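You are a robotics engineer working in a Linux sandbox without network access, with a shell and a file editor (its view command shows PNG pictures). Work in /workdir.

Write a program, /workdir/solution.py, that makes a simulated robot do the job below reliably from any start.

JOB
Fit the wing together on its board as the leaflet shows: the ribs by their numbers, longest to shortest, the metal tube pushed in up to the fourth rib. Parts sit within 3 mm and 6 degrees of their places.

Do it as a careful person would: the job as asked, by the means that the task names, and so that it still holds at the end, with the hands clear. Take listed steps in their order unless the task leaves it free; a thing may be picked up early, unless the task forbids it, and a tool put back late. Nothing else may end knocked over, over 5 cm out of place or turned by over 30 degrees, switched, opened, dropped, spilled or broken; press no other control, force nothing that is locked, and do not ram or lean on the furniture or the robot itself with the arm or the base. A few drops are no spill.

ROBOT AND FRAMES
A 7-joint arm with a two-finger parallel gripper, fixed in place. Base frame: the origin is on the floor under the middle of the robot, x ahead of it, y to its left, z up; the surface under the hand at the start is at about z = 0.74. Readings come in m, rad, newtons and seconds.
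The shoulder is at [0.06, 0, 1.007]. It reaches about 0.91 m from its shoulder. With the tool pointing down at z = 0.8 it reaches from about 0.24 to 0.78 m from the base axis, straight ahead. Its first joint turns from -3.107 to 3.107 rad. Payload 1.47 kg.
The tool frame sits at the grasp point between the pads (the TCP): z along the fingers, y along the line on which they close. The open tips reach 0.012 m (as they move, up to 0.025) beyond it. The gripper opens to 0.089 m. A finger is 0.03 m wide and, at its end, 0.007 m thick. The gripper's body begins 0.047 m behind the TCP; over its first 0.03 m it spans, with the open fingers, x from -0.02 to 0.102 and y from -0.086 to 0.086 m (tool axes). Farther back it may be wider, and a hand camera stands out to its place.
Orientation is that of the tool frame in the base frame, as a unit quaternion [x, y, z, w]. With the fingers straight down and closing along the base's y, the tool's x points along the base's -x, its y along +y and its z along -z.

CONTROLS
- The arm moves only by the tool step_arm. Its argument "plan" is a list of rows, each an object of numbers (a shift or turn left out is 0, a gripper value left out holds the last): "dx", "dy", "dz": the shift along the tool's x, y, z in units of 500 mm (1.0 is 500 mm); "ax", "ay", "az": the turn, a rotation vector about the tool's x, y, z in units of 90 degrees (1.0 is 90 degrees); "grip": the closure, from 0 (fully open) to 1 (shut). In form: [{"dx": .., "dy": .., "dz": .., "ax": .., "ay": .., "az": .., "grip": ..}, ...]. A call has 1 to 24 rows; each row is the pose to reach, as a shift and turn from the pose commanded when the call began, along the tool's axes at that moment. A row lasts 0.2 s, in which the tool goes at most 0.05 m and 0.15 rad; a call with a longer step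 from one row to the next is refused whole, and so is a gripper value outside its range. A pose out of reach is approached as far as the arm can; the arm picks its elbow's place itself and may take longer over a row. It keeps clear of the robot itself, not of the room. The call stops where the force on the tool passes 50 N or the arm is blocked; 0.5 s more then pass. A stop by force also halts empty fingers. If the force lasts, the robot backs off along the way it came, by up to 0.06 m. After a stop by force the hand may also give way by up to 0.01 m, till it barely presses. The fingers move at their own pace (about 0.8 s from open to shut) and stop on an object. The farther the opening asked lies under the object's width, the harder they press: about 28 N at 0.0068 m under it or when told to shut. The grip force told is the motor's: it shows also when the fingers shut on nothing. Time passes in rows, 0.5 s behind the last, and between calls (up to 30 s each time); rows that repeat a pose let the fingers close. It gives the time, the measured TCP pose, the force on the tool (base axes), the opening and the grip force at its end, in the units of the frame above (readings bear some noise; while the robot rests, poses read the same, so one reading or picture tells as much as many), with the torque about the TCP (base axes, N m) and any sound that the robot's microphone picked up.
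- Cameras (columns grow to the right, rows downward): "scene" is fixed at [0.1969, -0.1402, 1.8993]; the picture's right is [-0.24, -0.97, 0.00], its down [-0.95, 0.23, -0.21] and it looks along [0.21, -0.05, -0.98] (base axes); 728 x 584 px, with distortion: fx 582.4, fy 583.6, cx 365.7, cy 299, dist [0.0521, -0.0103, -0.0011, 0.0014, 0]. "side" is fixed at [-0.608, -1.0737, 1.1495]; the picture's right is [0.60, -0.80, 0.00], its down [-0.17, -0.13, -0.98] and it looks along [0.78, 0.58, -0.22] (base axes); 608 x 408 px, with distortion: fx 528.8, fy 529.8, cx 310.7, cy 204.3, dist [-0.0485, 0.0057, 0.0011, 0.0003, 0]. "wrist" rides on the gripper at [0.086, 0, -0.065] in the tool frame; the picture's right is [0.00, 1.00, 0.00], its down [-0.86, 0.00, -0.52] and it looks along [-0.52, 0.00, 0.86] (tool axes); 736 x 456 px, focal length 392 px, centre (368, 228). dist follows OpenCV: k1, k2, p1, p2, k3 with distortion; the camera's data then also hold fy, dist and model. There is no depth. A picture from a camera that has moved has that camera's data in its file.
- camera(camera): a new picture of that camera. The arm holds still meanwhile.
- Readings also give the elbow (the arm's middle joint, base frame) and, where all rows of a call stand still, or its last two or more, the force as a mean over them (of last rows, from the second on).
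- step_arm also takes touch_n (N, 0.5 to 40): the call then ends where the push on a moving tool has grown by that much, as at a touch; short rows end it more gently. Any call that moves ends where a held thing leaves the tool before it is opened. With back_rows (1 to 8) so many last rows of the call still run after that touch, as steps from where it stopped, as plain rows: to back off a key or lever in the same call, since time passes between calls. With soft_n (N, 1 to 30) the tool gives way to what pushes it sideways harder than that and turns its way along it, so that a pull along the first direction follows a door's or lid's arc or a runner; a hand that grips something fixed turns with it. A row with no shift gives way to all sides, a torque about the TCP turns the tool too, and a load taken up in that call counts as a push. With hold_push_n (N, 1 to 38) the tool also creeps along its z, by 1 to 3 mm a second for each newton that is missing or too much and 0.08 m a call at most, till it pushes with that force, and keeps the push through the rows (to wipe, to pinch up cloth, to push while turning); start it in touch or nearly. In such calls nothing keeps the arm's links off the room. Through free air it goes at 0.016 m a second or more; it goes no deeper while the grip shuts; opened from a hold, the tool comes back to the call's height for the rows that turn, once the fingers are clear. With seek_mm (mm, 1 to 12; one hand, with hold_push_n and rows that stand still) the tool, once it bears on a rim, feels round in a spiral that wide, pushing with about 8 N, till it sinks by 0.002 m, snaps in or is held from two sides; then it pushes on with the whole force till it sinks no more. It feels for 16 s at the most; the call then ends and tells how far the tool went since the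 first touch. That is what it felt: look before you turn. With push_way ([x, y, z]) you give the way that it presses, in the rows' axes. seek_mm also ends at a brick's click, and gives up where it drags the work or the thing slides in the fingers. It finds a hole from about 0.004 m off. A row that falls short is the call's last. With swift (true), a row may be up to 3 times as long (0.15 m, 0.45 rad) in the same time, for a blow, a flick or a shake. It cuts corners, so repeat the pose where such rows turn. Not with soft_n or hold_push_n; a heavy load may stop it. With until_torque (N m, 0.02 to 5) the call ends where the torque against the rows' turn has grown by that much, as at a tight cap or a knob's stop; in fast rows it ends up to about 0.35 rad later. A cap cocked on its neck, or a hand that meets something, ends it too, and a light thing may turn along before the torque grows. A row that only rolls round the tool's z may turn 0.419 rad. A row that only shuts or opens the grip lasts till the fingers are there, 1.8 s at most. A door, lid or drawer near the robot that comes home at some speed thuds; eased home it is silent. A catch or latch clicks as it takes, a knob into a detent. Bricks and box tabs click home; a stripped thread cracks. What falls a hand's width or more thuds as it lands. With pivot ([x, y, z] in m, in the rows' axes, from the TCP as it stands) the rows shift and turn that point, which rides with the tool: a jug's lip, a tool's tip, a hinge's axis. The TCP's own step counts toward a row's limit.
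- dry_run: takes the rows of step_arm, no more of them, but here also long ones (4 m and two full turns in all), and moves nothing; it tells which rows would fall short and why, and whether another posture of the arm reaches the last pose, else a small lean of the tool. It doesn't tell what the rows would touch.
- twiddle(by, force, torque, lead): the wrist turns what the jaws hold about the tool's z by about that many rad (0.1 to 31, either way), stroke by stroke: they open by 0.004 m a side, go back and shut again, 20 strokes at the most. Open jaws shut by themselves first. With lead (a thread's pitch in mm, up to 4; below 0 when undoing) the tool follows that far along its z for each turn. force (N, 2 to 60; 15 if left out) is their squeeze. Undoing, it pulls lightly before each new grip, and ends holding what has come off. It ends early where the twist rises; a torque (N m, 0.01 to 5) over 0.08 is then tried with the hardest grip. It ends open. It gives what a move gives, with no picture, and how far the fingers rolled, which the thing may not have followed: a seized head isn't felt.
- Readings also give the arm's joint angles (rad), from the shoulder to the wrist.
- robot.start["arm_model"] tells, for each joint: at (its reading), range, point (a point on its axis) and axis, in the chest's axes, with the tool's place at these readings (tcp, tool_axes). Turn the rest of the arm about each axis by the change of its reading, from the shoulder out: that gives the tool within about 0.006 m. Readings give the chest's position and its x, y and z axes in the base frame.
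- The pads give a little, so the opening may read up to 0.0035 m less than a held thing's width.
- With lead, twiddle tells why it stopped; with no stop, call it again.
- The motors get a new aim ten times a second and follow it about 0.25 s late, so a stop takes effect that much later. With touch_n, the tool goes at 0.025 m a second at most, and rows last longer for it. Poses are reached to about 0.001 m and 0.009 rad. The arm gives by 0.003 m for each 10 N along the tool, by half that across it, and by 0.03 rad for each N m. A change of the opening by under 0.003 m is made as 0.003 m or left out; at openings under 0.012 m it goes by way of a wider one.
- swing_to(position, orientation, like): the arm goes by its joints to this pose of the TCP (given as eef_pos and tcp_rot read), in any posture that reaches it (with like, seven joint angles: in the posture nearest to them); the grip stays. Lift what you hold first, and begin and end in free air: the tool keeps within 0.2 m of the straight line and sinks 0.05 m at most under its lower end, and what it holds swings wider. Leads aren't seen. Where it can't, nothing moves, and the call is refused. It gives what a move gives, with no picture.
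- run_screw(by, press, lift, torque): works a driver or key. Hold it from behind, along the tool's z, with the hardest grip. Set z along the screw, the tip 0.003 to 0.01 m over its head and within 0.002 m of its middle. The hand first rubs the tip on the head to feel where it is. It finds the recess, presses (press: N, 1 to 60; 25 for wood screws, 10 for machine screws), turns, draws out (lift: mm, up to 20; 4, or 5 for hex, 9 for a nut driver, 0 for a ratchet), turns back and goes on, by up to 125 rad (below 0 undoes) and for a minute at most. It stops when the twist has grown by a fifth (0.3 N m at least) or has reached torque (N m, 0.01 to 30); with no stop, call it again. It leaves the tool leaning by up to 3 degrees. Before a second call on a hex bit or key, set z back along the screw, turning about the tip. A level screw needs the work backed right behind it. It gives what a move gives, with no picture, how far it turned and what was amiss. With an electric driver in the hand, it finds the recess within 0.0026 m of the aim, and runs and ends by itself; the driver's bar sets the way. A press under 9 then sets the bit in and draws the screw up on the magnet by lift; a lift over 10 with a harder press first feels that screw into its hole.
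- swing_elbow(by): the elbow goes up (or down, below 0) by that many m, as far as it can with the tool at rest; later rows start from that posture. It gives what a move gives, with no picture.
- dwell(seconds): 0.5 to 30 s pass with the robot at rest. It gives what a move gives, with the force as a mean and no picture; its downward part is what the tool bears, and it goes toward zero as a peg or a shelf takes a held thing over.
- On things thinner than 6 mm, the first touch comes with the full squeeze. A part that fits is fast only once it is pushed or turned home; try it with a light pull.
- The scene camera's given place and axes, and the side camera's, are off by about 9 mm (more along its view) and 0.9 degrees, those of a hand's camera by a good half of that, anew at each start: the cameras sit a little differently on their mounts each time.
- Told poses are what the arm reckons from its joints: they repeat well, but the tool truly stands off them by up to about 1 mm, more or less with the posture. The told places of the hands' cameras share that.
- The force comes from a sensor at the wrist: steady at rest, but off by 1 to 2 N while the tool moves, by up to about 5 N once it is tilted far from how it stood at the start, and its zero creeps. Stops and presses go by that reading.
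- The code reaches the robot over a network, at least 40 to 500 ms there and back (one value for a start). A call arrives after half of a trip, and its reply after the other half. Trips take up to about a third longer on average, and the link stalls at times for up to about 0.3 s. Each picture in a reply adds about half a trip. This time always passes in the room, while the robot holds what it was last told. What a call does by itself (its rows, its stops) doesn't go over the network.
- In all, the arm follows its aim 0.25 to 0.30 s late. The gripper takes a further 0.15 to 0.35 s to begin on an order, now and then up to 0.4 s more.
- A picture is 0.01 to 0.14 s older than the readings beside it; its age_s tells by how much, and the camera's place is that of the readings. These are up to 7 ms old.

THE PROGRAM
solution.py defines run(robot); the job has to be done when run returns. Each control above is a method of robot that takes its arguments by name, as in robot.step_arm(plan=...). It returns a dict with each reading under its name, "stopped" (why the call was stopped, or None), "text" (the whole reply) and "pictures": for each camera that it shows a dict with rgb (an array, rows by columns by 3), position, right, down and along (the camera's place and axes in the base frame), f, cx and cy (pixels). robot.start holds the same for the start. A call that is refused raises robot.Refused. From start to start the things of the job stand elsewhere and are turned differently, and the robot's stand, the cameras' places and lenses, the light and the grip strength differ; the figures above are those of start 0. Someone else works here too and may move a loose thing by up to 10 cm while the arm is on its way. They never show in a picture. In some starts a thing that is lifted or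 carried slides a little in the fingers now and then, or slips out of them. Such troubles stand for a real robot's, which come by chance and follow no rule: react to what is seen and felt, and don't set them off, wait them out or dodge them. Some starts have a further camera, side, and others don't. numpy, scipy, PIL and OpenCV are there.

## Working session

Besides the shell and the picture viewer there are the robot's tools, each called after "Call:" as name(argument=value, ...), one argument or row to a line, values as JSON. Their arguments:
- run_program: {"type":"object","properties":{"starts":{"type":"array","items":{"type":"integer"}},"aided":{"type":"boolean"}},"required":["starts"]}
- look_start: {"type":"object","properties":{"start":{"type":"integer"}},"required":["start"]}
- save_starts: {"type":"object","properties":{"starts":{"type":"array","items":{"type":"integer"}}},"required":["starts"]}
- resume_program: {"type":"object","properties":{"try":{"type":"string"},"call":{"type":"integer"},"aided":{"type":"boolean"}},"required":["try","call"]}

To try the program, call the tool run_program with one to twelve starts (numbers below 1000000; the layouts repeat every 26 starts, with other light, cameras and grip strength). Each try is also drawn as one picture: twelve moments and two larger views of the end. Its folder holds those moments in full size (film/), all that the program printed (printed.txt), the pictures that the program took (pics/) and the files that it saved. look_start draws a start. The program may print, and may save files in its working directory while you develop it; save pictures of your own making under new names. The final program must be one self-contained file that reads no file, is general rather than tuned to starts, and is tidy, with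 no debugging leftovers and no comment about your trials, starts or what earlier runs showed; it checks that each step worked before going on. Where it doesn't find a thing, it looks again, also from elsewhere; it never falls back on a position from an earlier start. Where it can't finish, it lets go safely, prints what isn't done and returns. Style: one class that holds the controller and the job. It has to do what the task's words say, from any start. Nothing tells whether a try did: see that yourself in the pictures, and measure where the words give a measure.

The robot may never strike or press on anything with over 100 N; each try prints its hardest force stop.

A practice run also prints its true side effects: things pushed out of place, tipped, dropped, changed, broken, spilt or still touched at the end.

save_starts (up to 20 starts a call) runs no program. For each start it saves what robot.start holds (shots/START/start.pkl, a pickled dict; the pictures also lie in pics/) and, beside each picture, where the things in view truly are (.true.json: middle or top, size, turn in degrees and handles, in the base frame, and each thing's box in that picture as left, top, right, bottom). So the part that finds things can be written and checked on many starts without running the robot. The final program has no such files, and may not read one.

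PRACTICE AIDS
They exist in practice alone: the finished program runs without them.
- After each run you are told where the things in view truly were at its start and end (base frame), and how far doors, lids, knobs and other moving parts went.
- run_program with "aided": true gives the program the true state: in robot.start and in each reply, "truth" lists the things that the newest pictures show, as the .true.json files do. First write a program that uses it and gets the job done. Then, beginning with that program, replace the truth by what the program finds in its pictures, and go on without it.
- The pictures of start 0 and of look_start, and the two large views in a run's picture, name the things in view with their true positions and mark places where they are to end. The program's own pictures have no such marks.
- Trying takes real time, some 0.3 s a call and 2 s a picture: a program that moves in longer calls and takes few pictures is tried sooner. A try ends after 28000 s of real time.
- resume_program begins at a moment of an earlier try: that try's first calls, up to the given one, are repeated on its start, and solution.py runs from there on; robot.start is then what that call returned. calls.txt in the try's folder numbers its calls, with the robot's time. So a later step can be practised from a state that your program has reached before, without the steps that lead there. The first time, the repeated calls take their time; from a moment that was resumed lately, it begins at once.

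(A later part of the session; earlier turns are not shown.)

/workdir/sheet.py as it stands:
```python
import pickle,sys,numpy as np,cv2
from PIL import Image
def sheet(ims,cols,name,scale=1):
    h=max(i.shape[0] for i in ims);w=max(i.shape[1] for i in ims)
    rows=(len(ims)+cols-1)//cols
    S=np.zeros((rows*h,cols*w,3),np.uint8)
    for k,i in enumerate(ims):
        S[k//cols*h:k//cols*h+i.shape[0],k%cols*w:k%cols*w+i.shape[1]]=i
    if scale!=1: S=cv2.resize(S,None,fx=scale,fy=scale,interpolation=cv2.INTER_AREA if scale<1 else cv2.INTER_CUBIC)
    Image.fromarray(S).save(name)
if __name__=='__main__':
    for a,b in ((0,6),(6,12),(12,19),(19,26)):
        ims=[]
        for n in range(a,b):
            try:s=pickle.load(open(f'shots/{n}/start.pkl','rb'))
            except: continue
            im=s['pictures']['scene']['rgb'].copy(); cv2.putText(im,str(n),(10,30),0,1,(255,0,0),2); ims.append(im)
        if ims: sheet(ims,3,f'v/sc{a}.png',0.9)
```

View /workdir/v/sc0.png

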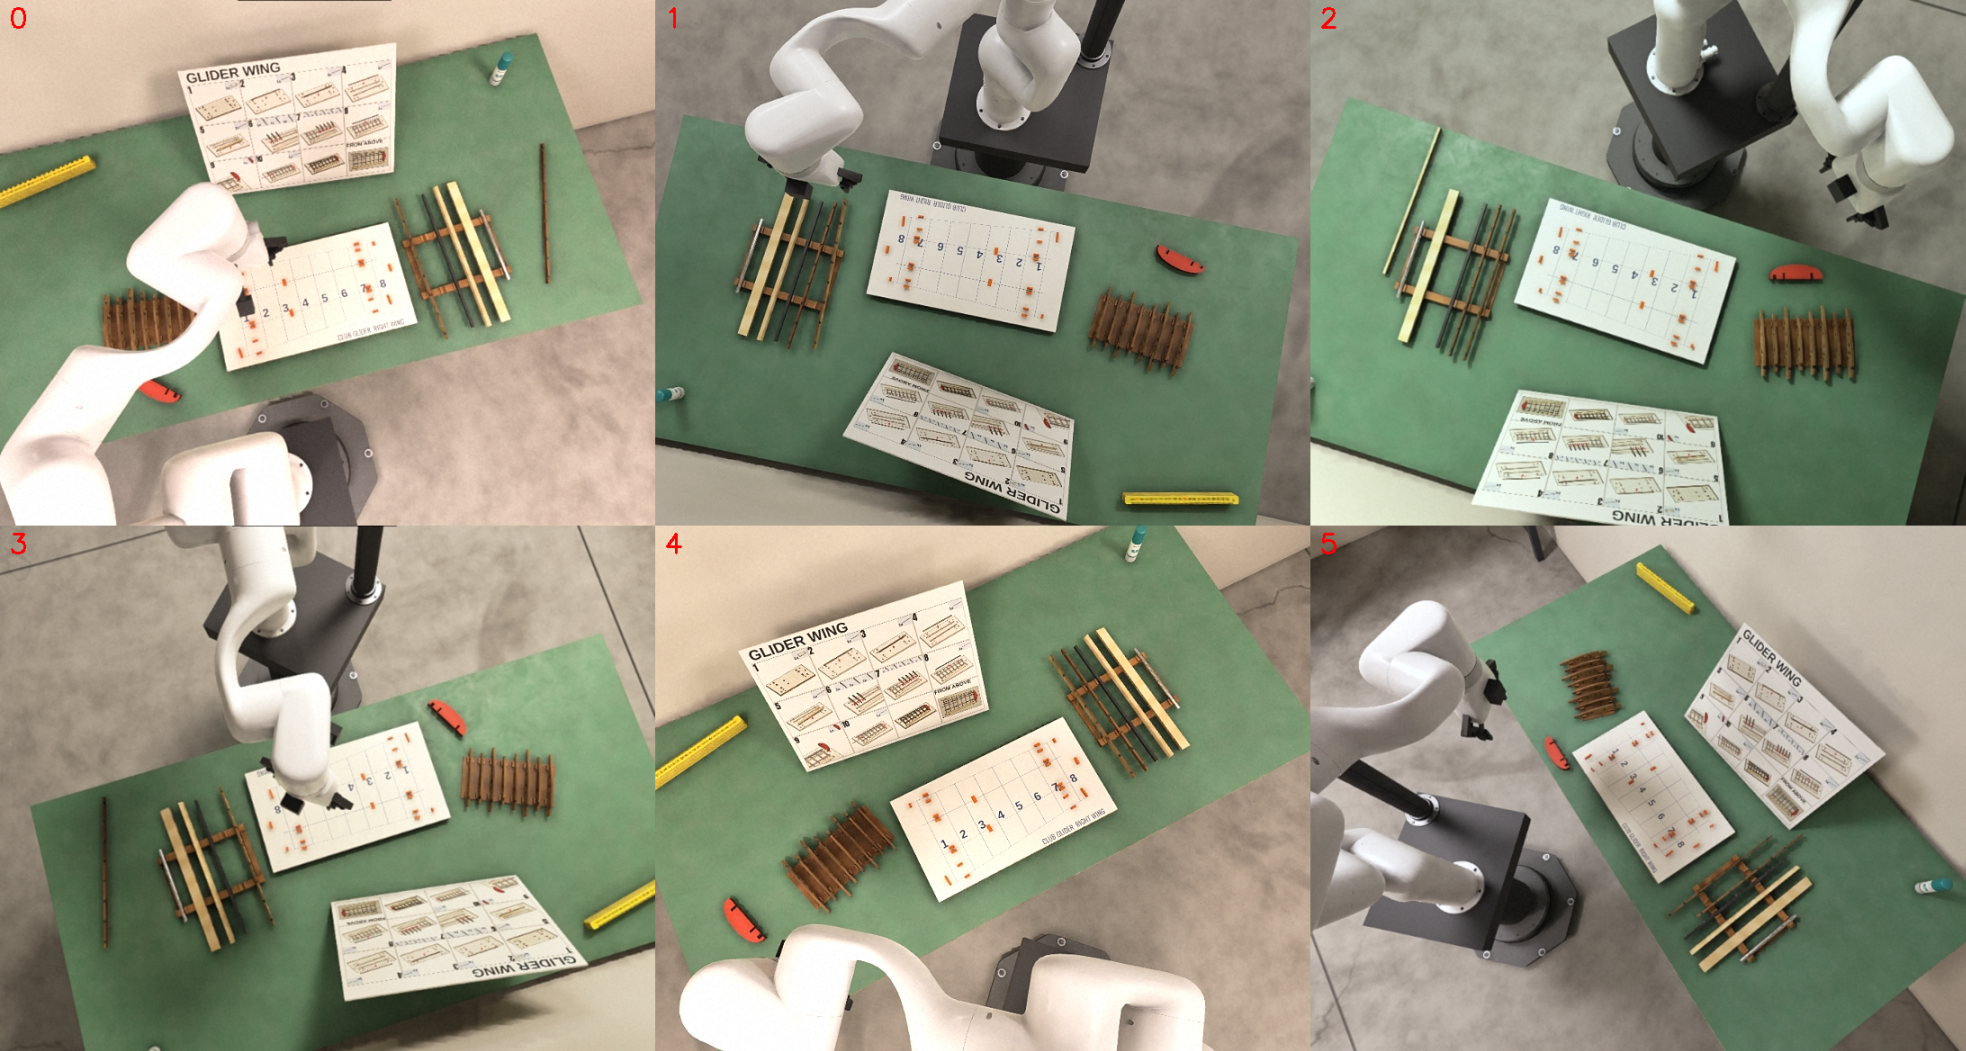

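View /workdir/v/sc6.png

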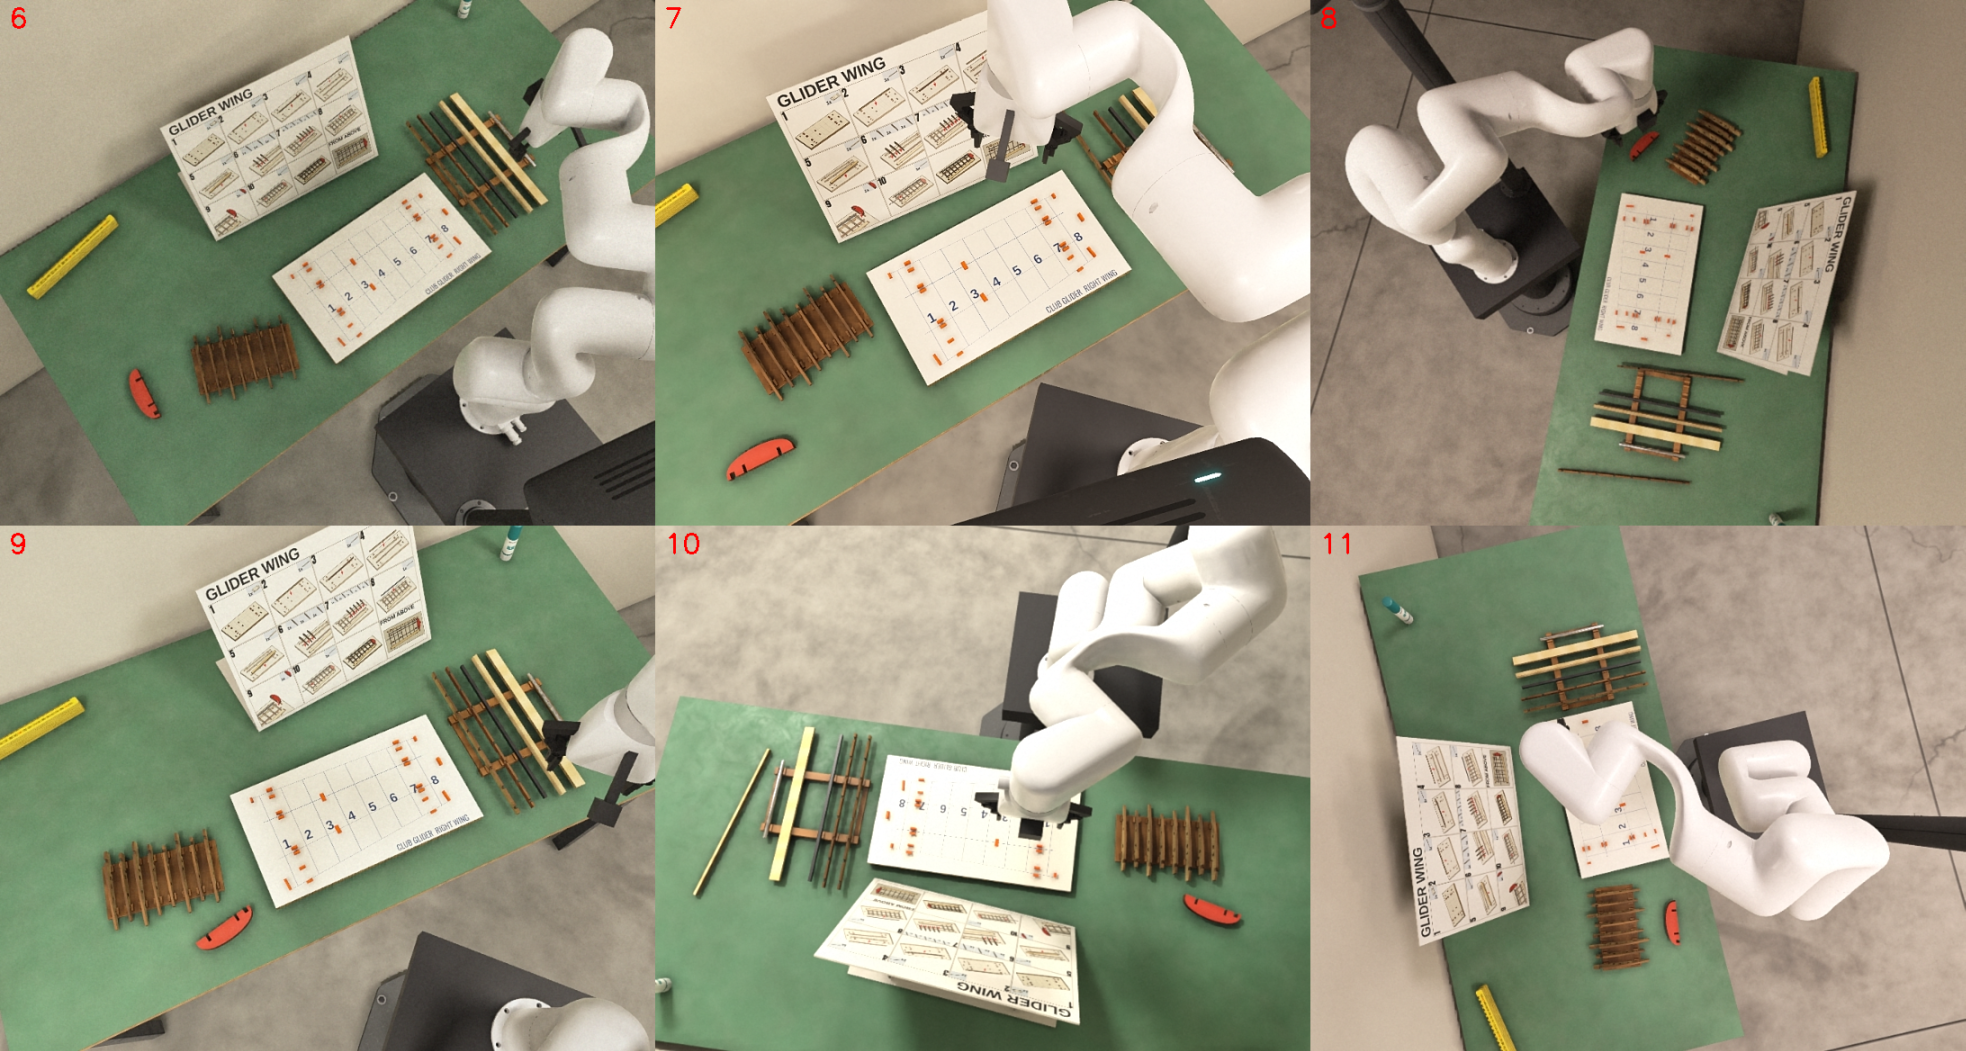

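View /workdir/v/sc19.png

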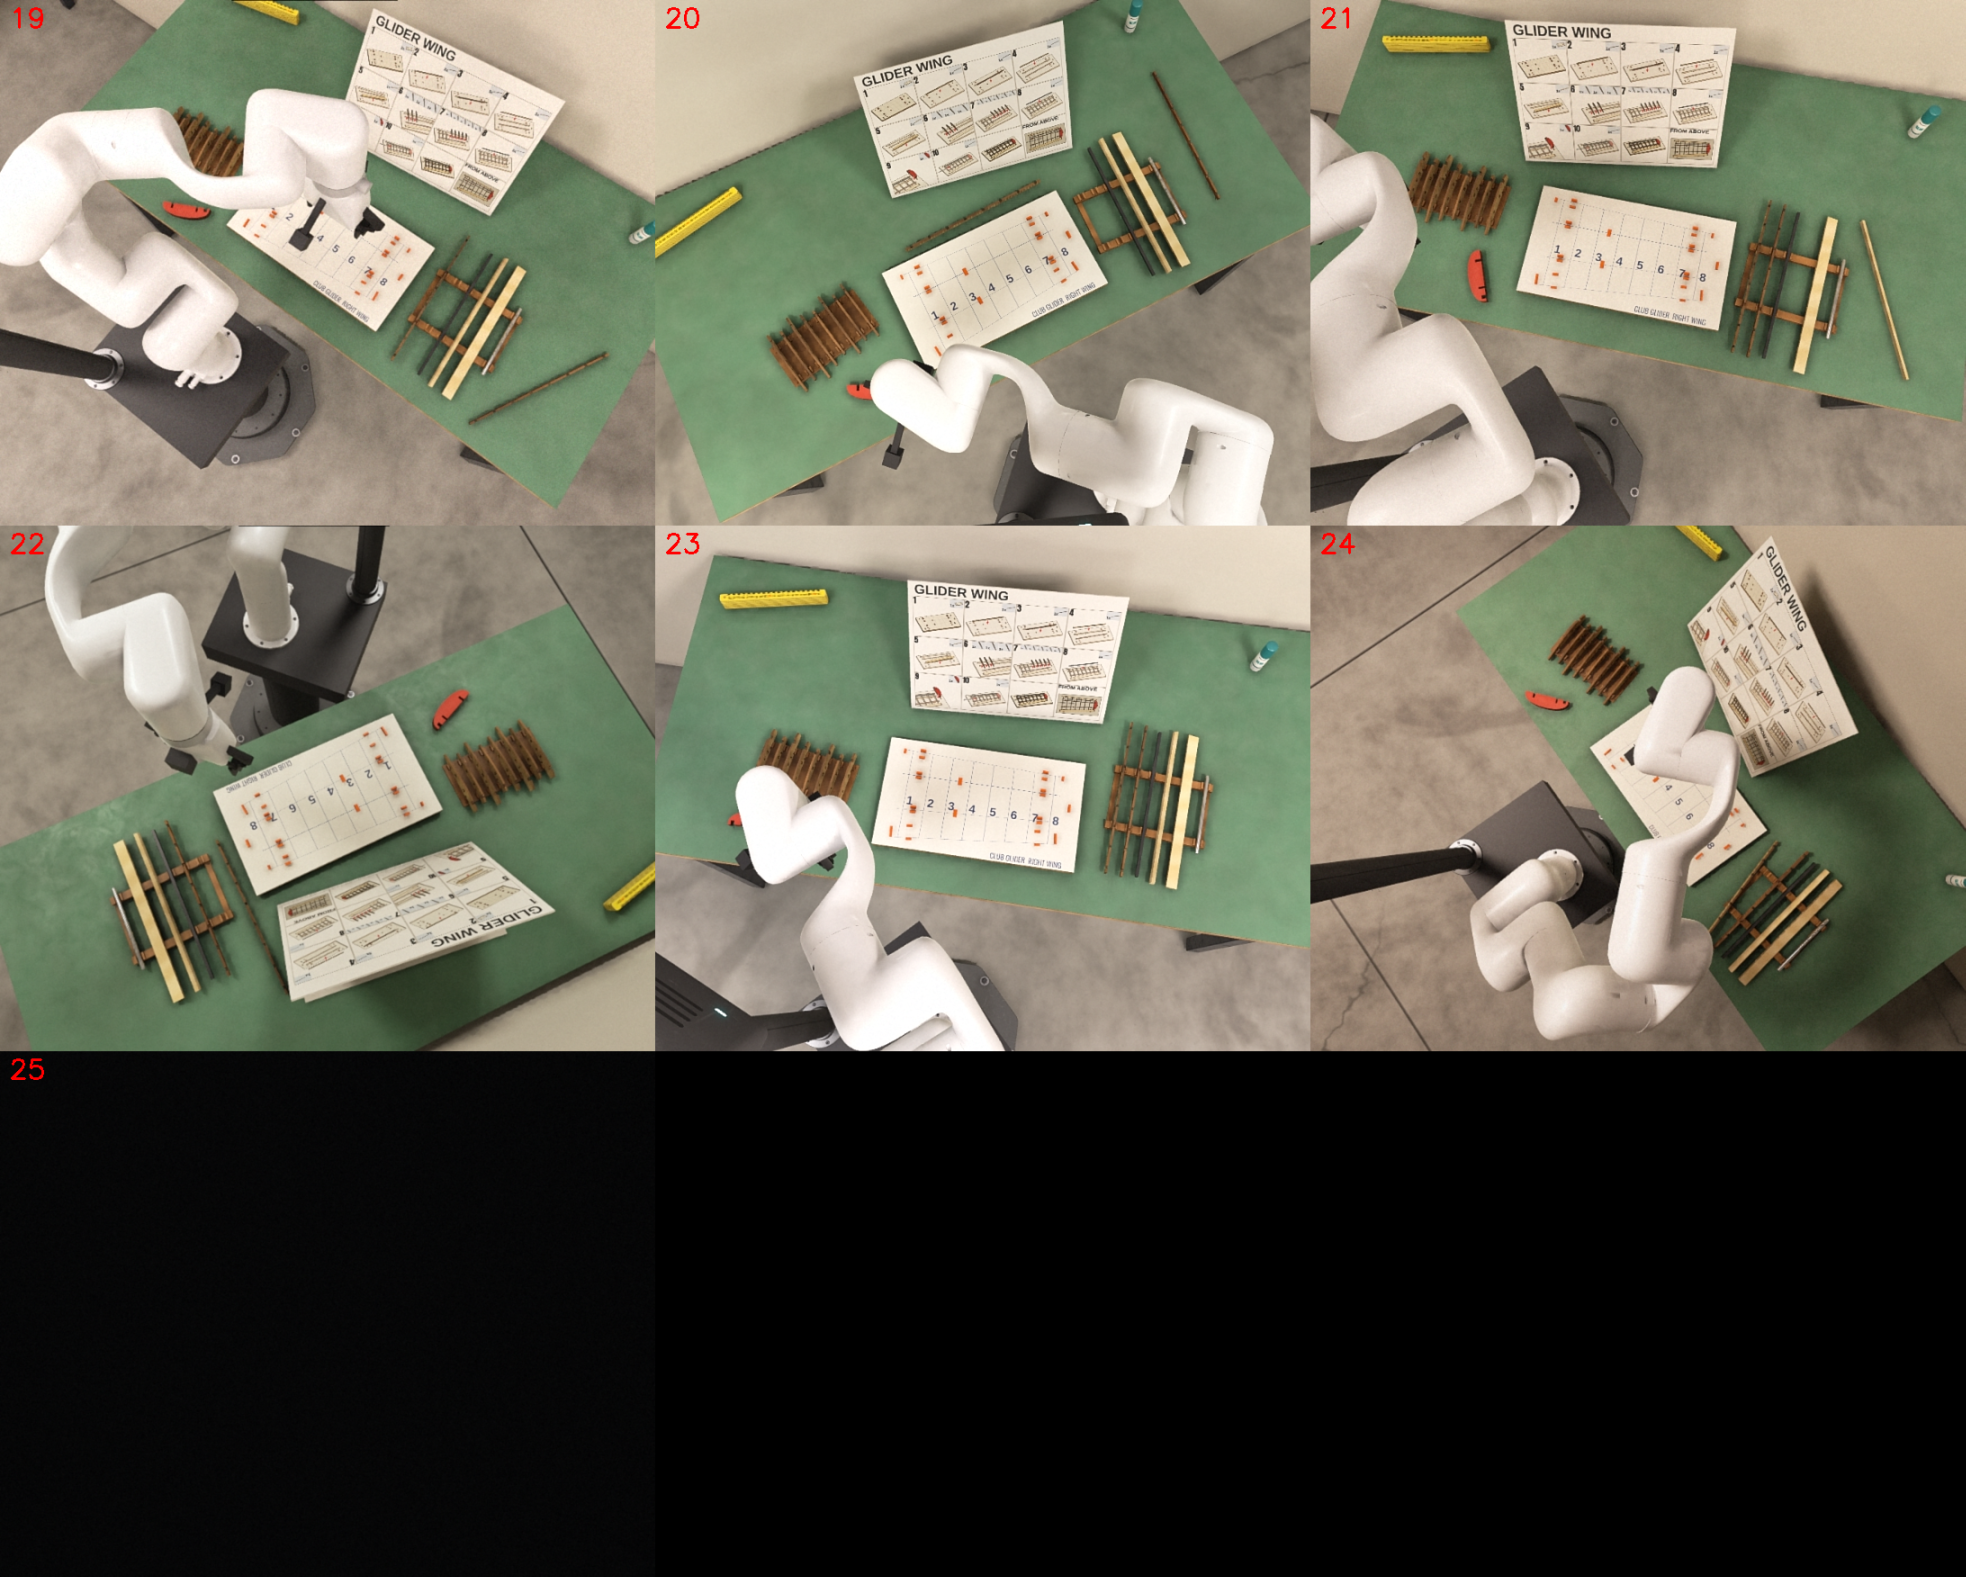

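```bash
cd /workdir; cat > geo.py <<'E'
import numpy as np,cv2,pickle,json
def rays(p,uv):
    uv=np.asarray(uv,float).reshape(-1,1,2)
    K=np.array([[p['f'],0,p['cx']],[0,p.get('fy',p['f']),p['cy']],[0,0,1]])
    n=cv2.undistortPoints(uv,K,np.array(p.get('dist',[0]*5),float)).reshape(-1,2)
    return n[:,:1]*np.array(p['right'])+n[:,1:]*np.array(p['down'])+np.array(p['along'])
def onz(p,uv,z):
    d=rays(p,uv);o=np.array(p['position']);return o+d*((z-o[2])/d[:,2])[:,None]
E
python3 - <<'E'
from geo import *
s=pickle.load(open('shots/0/start.pkl','rb'))
p=s['pictures']['scene'];w=s['pictures']['wrist'];sd=s['pictures']['side']
print(onz(p,[(438,190),(240,217)],0.74), onz(w,[(37,297),(415,331)],0.742))
def tri(a,ua,b,ub):
    A=np.zeros((3,3));B=np.zeros(3)
    for p,u in((a,ua),(b,ub)):
        d=rays(p,[u])[0];d/=np.linalg.norm(d);M=np.eye(3)-np.outer(d,d);A+=M;B+=M@p['position']
    return np.linalg.solve(A,B)
print(tri(p,(198,79),sd,(314,134)),tri(p,(440,48),sd,(424,141)))
for n in (12,13,14,15,16,17,18,25):
    s=pickle.load(open(f'shots/{n}/start.pkl','rb'))
    print(n,{k:(v['rgb'].shape,round(v['rgb'].mean(),1),round(v['f'])) for k,v in s['pictures'].items()})
E
```

```text
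[[ 0.63269918 -0.40327492  0.74      ]
 [ 0.67249439  0.01522411  0.74      ]] [[ 0.66166731 -0.40775943  0.742     ]
 [ 0.71362398  0.00966607  0.742     ]]
[ 0.83704917 -0.00293854  0.98979215] [ 0.79473059 -0.42439932  0.99324524]
12 {'scene': ((584, 728, 3), np.float64(143.3), 668), 'wrist': ((456, 736, 3), np.float64(133.2), 392), 'side': ((408, 608, 3), np.float64(152.3), 524)}
13 {'scene': ((584, 728, 3), np.float64(115.9), 486), 'wrist': ((456, 736, 3), np.float64(117.3), 392), 'side': ((408, 608, 3), np.float64(88.1), 470)}
14 {'scene': ((584, 728, 3), np.float64(150.0), 572), 'wrist': ((456, 736, 3), np.float64(141.4), 392), 'side': ((408, 608, 3), np.float64(136.3), 520)}
15 {'scene': ((584, 728, 3), np.float64(137.5), 486), 'wrist': ((456, 736, 3), np.float64(119.5), 392), 'side': ((408, 608, 3), np.float64(125.7), 467)}
16 {'scene': ((584, 728, 3), np.float64(128.7), 652), 'wrist': ((456, 736, 3), np.float64(149.1), 392), 'side': ((408, 608, 3), np.float64(118.5), 527)}
17 {'scene': ((584, 728, 3), np.float64(151.5), 486), 'wrist': ((456, 736, 3), np.float64(138.3), 392), 'side': ((408, 608, 3), np.float64(148.7), 482)}
18 {'scene': ((584, 728, 3), np.float64(160.0), 597), 'wrist': ((456, 736, 3), np.float64(110.7), 392), 'side': ((408, 608, 3), np.float64(149.6), 478)}
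25 {'scene': ((584, 728, 3), np.float64(6.2), 610), 'wrist': ((456, 736, 3), np.float64(6.5), 392), 'side': ((408, 608, 3), np.float64(7.8), 529)}
```

```bash
cd /workdir; cat > base.py <<'E'
import numpy as np, pickle
from scipy.spatial.transform import Rotation as Rot
CAM=np.array([0.086,0,-0.065])
def down(yaw,pitch=0.0,roll=0.0):
    R=Rot.from_euler('z',yaw).as_matrix()@np.diag([-1.,1,-1])
    return R@Rot.from_euler('yx',[pitch,roll]).as_matrix()
class B:
    def __init__(s,robot):
        s.r=robot; s.last=robot.start; s.sync(); s.n=0
    def sync(s):
        s.p=np.array(s.last['eef_pos']); s.R=Rot.from_quat(s.last['tcp_rot']).as_matrix()
    def go(s,p,R=None,grip=None,v=0.045,hold=0,**kw):
        p=np.array(p,float); R=s.R if R is None else R
        while True:
            d=s.R.T@(p-s.p); w=Rot.from_matrix(s.R.T@R).as_rotvec()
            n=max(1,int(np.ceil(max(np.linalg.norm(d)/v,np.linalg.norm(w)/0.14))))
            m=min(n,24-hold); rows=[]
            for i in list(range(1,m+1))+[m]*hold:
                a=d*i/n/0.5;b=w*i/n/(np.pi/2)
                row=dict(dx=a[0],dy=a[1],dz=a[2],ax=b[0],ay=b[1],az=b[2])
                if grip is not None: row['grip']=grip
                rows.append({k:float(x) for k,x in row.items()})
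            s.last=s.r.step_arm(plan=rows,**kw)
            if s.last['stopped']:
                print('STOP',s.last['text']); s.sync(); return False
            s.p=s.p+s.R@d*m/n; s.R=s.R@Rot.from_rotvec(w*m/n).as_matrix()
            if m==n: return True
    def snap(s,name,cam='wrist'):
        r=s.r.camera(camera=cam); pickle.dump(r,open(f'{name}.pkl','wb')); return r
    def camat(s,c,R):
        return s.go(np.array(c)-R@CAM,R)
E
cat base.py > solution.py; cat >> solution.py <<'E'
def run(robot):
    b=B(robot)
    b.go([0.45,-0.1,1.0]); print(b.last['text']); print(list(b.last), list(b.last.get('pictures',{})))
    yaw=np.radians(-7)
    R=down(yaw,np.radians(-30))
    print(R)
    A=np.array([0.7136,0.0097,0.742]);Bb=np.array([0.6617,-0.4078,0.742]);u=(Bb-A)/np.linalg.norm(Bb-A)
    f=np.array([np.cos(yaw),np.sin(yaw),0]);up=f*0.5+np.array([0,0,0.866]);nrm=-f*0.866+np.array([0,0,0.5])
    k=0
    for h,us in ((0.205,(0.08,0.21,0.34)),(0.125,(0.34,0.21,0.08)),(0.05,(0.08,0.21,0.34))):
        for x in us:
            c=A+u*x+up*h
            R=down(yaw,np.radians(-30 if h>0.06 else -15))
            al=R@np.array([-0.5166,0,0.8563])
            b.camat(c-al*0.165,R); print(b.last['eef_pos'],b.p.round(4)); r=b.snap(f'leaf{k}');k+=1
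    print(r['text'],list(r))
    b.go([0.45,-0.15,0.95],down(0))
    # straight-down camera views
    R=down(0,np.radians(31.1))
    for i,c in enumerate([(0.425,-0.15,1.03),(0.425,-0.02,0.93),(0.425,-0.15,0.93),(0.425,-0.28,0.93),(0.43,-0.49,1.08),(0.455,0.2,0.95),(0.31,0.217,0.92)]):
        b.camat(c,R); print(b.last['eef_pos'],b.p.round(4)); b.snap(f'top{i}')
E
```

```text
(no output)
```

Call:
run_program(
  starts=[0],
  aided=true,
)

```text
start 0: the program ran to its end; ended at 36 s after 34 calls; force stops 1, the hardest at 58 N; side effects: wing rib3 is still touched; picture: runs/004_start0/film.png
truly, at the start (base frame, m): main spar middle [0.425, -0.402, 0.759], turned 3.0 degrees; rear spar middle [0.482, -0.715, 0.746], turned -17.0 degrees; leading edge middle [0.43, -0.496, 0.759], turned 3.0 degrees; trailing edge middle [0.432, -0.536, 0.756], turned 3.0 degrees; carbon spar middle [0.428, -0.464, 0.756], turned 3.0 degrees; joiner tube middle [0.435, -0.577, 0.756], turned 3.0 degrees; plywood rib middle [0.458, 0.239, 0.757], turned -96.0 degrees; plywood rib middle [0.45, 0.161, 0.757], turned -96.0 degrees; plywood rib middle [0.463, 0.291, 0.756], turned -96.0 degrees; plywood rib middle [0.445, 0.11, 0.756], turned -96.0 degrees; plywood rib middle [0.455, 0.213, 0.756], turned -96.0 degrees; plywood rib middle [0.461, 0.265, 0.755], turned -96.0 degrees; plywood rib middle [0.447, 0.135, 0.755], turned -96.0 degrees; plywood rib middle [0.453, 0.187, 0.754], turned -96.0 degrees; wing tip block middle [0.309, 0.217, 0.748], turned 139.0 degrees; building board middle [0.425, -0.15, 0.753], turned -90.0 degrees
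truly, at the end (base frame, m): main spar middle [0.425, -0.402, 0.759], turned 3.0 degrees; rear spar middle [0.482, -0.715, 0.746], turned -17.0 degrees; leading edge middle [0.43, -0.496, 0.759], turned 3.0 degrees; trailing edge middle [0.432, -0.536, 0.756], turned 3.0 degrees; carbon spar middle [0.428, -0.464, 0.756], turned 3.0 degrees; joiner tube middle [0.435, -0.577, 0.756], turned 3.0 degrees; plywood rib middle [0.363, 0.323, 0.757], turned -88.0 degrees; plywood rib middle [0.366, 0.245, 0.757], turned -88.0 degrees; plywood rib middle [0.361, 0.377, 0.757], turned -88.0 degrees; plywood rib middle [0.367, 0.193, 0.756], turned -88.0 degrees; plywood rib middle [0.365, 0.297, 0.756], turned -88.0 degrees; plywood rib middle [0.362, 0.349, 0.755], turned -88.0 degrees; plywood rib middle [0.367, 0.219, 0.755], turned -88.0 degrees; plywood rib middle [0.368, 0.269, 0.755], turned -88.0 degrees; wing tip block middle [0.262, 0.221, 0.748], turned 175.0 degrees; rib rack middle [0.364, 0.284, 0.745], turned -88.0 degrees
time_s: 1.0
eef_pos: [0.4497, -0.0997, 0.9995]
tcp_rot: [-0.001, 1.0, 0.001, 0.0]
ft_force: [-0.3, 0.3, 0.3]
moment: [-0.03, -0.05, 0.0]
opening: 0.0888
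grasp_force: 0.0
joint angles: [-1.721, -0.813, 1.115, 2.147, 0.717, 1.466, 2.278]
elbow: [0.1361, 0.188, 1.225]
joints allow a turn about the tool's z of: [1.047, -5.934]
chest position: [0.0002, 0.0001, 1.007]
chest axes: [[1.0, 0.0, 0.0], [0.0, 1.0, 0.0], [0.0, 0.0, 1.0]]
['stopped', 'text', 'time_s', 'eef_pos', 'tcp_rot', 'ft_force', 'moment', 'opening', 'grasp_force', 'joint angles', 'elbow', "joints allow a turn about the tool's z of", 'chest position', 'chest axes', 'truth', 'pictures'] []
[[-0.85957018  0.12186934  0.49627308]
 [ 0.10554195  0.99254615 -0.06093467]
 [-0.5         0.         -0.8660254 ]]
[0.7689, -0.0771, 0.9864] [ 0.7683 -0.0776  0.986 ]
[0.753, -0.2038, 0.985] [ 0.7522 -0.2066  0.986 ]
[0.737, -0.3333, 0.9864] [ 0.7362 -0.3356  0.986 ]
[0.6971, -0.3315, 0.9172] [ 0.6965 -0.3308  0.9167]
[0.713, -0.2014, 0.9169] [ 0.7125 -0.2017  0.9167]
[0.7288, -0.0724, 0.917] [ 0.7286 -0.0727  0.9167]
[0.7099, -0.0697, 0.859] [ 0.7097 -0.0704  0.8592]
[0.6941, -0.1973, 0.8587] [ 0.6936 -0.1994  0.8592]
[0.6787, -0.3251, 0.8578] [ 0.6776 -0.3284  0.8592]
taken ['stopped', 'text', 'taken', 'truth', 'pictures']
[0.4652, -0.1503, 0.9301] [ 0.4651 -0.15    0.9299]
[0.4653, -0.0191, 0.8298] [ 0.4651 -0.02    0.8299]
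[0.4656, -0.1495, 0.8295] [ 0.4651 -0.15    0.8299]
[0.4659, -0.2791, 0.83] [ 0.4651 -0.28    0.8299]
[0.4685, -0.3678, 0.8943] [ 0.4701 -0.49    0.9799]
[0.4907, 0.3112, 0.7704] [0.4951 0.2    0.8499]
STOP time_s: 35.3
eef_pos: [0.376, 0.3308, 0.7684]
tcp_rot: [-0.008, 0.968, 0.035, -0.25]
ft_force: [-0.5, 0.0, 6.2]
moment: [0.35, 0.03, 0.07]
opening: 0.0896
grasp_force: 1.6
joint angles: [-1.466, -1.644, 1.485, 1.822, 1.614, 2.183, 2.981]
elbow: [0.0822, 0.296, 0.9899]
joints allow a turn about the tool's z of: [0.0, -6.109]
chest position: [-0.0, -0.0, 1.007]
chest axes: [[1.0, 0.0001, 0.0001], [-0.0001, 1.0, 0.0002], [-0.0001, -0.0002, 1.0]]
stops so far: 1, the hardest at 58 N
stopped in row 4: the force on the tool passed its limit at 58 N (the readings are from after the stop); the commanded pose is now the measured one
[0.376, 0.3308, 0.7684] [0.376  0.3308 0.7684]
```

```bash
cd /workdir; ls runs/004_start0 runs/004_start0/pics | head -80; cat runs/004_start0/calls.txt | cut -c1-220; python3 - <<'E'
import pickle,cv2,numpy as np
from sheet import sheet
ims=[pickle.load(open(f'runs/004_start0/leaf{k}.pkl','rb'))['pictures']['wrist']['rgb'][::-1,::-1] for k in range(9)]
sheet([ims[i] for i in (0,1,2,5,4,3,6,7,8)],3,'v/a.png',0.9)
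E
```

```text
runs/004_start0:
calls.txt
film
film.png
leaf0.pkl
leaf1.pkl
leaf2.pkl
leaf3.pkl
leaf4.pkl
leaf5.pkl
leaf6.pkl
leaf7.pkl
leaf8.pkl
pics
printed.txt
solution.py
top0.pkl
top1.pkl
top2.pkl
top3.pkl
top4.pkl
top5.pkl
top6.pkl

runs/004_start0/pics:
000_scene.json
000_scene.png
000_side.json
000_side.png
000_wrist.json
000_wrist.png
003_wrist.json
003_wrist.png
006_wrist.json
006_wrist.png
008_wrist.json
008_wrist.png
010_wrist.json
010_wrist.png
013_wrist.json
013_wrist.png
015_wrist.json
015_wrist.png
017_wrist.json
017_wrist.png
020_wrist.json
020_wrist.png
022_wrist.json
022_wrist.png
026_wrist.json
026_wrist.png
028_wrist.json
028_wrist.png
030_wrist.json
030_wrist.png
033_wrist.json
033_wrist.png
035_wrist.json
035_wrist.png
038_wrist.json
038_wrist.png
040_wrist.json
040_wrist.png
1 1.0 s step_arm
2 3.2 s step_arm
3 3.3 s camera
4 5.4 s step_arm
5 5.5 s camera
6 7.5 s step_arm
7 7.5 s camera
8 9.4 s step_arm
9 9.5 s camera
10 10.9 s step_arm
11 11.0 s camera
12 12.4 s step_arm
13 12.5 s camera
14 14.3 s step_arm
15 14.4 s camera
16 16.4 s step_arm
17 16.5 s camera
18 17.8 s step_arm
19 17.9 s camera
20 20.8 s step_arm
21 22.2 s step_arm
22 22.3 s camera
23 23.8 s step_arm
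24 23.9 s camera
25 25.1 s step_arm
26 25.2 s camera
27 27.3 s step_arm
28 27.4 s camera
29 29.4 s step_arm
30 29.5 s camera
31 33.6 s step_arm
32 33.7 s camera
33 35.3 s step_arm
34 35.5 s camera
```

View /workdir/v/a.png

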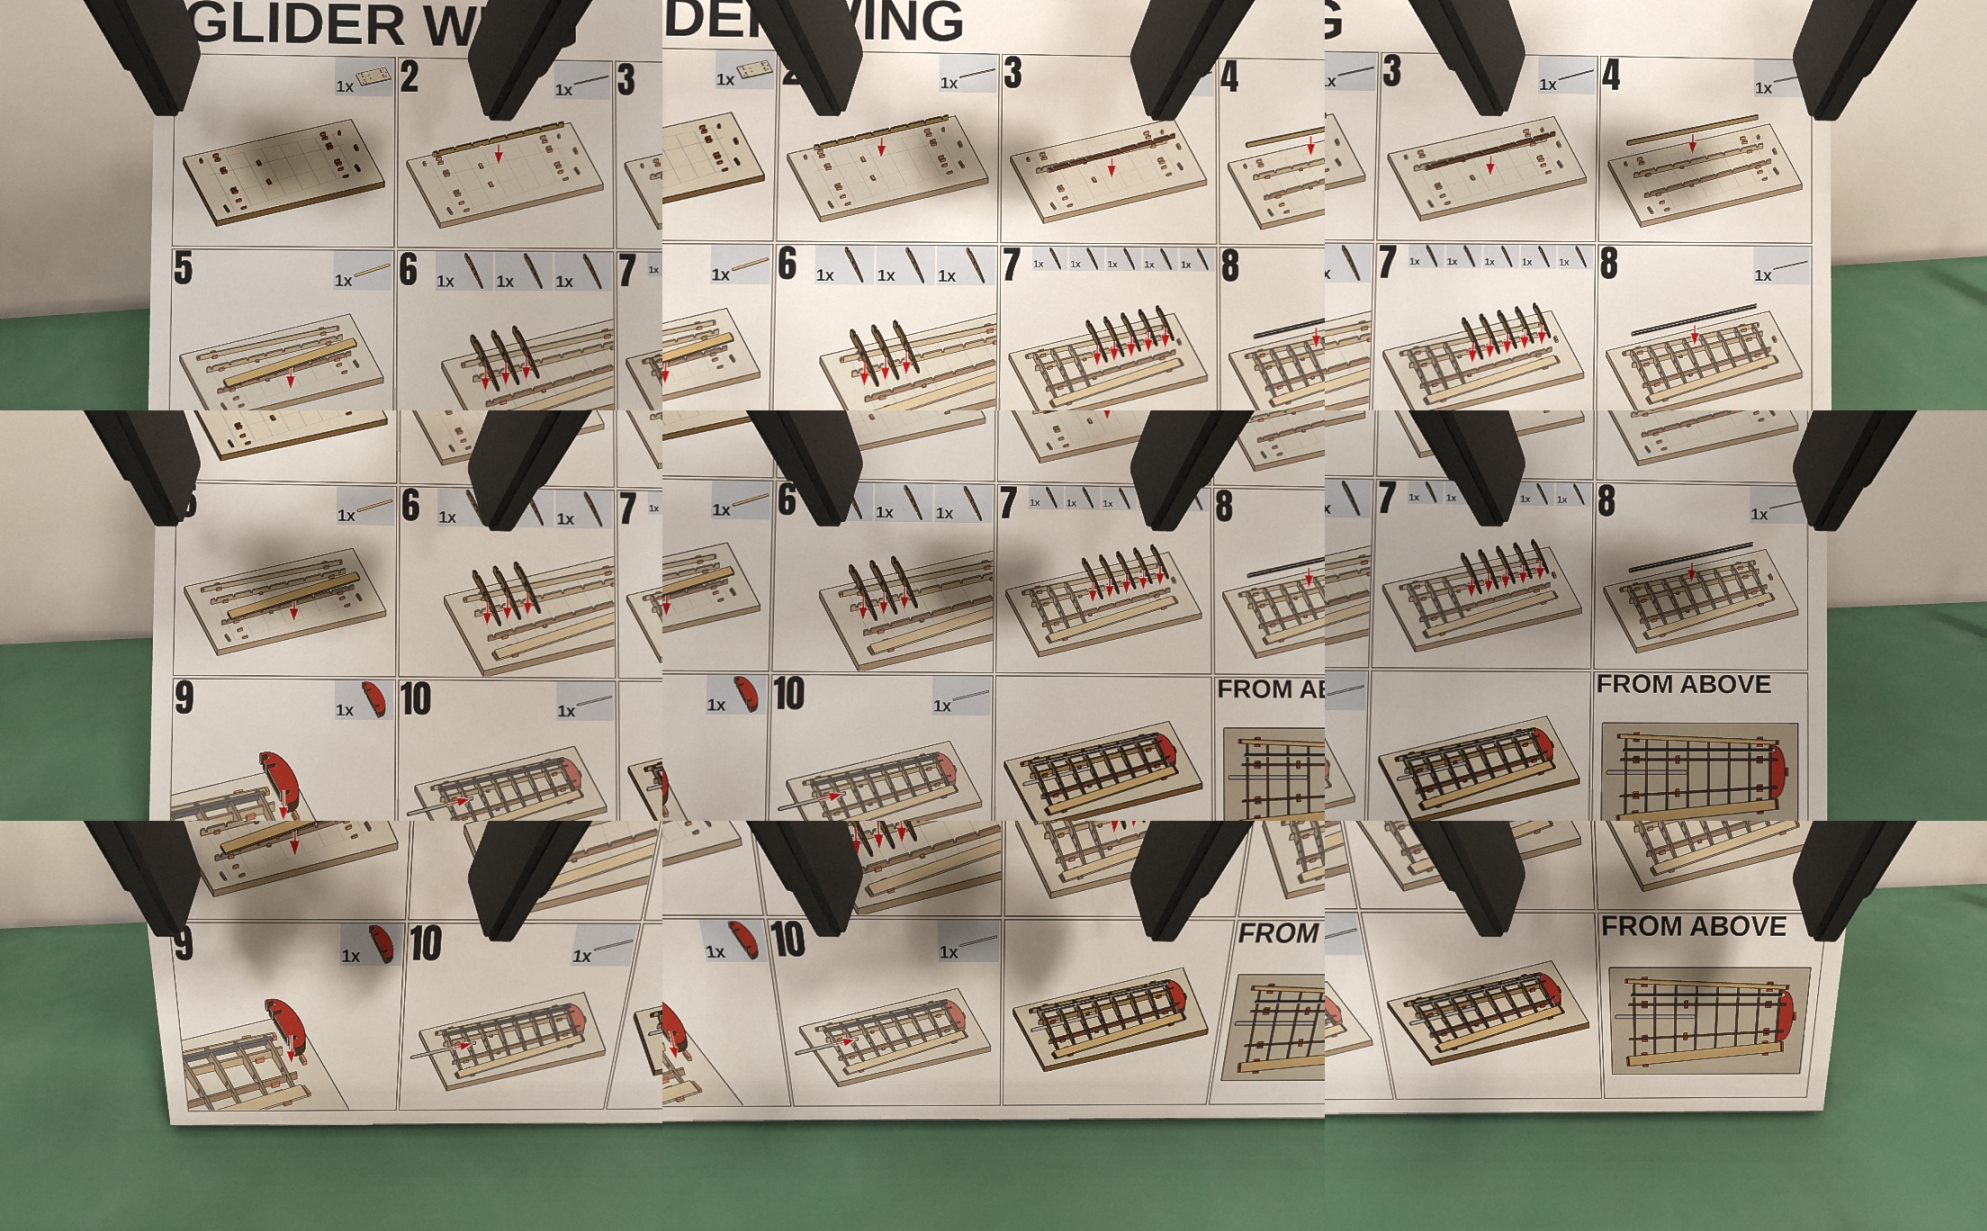

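```bash
cd /workdir; python3 - <<'E'
import pickle,cv2,numpy as np
from sheet import sheet
L=lambda n:pickle.load(open(f'runs/004_start0/{n}.pkl','rb'))['pictures']['wrist']['rgb'][::-1,::-1]
a=[L('leaf8')[140:300,300:560],L('leaf8')[140:300,50:310],L('leaf6')[170:330,180:440],L('leaf6')[160:320,450:710],L('leaf4')[140:300,150:410],L('leaf5')[130:290,190:450]]
sheet(a,2,'v/a.png',3.4)
sheet([L(f'top{i}') for i in (0,1,2,3)],2,'v/b.png',1.3)
E
```

```text
(no output)
```

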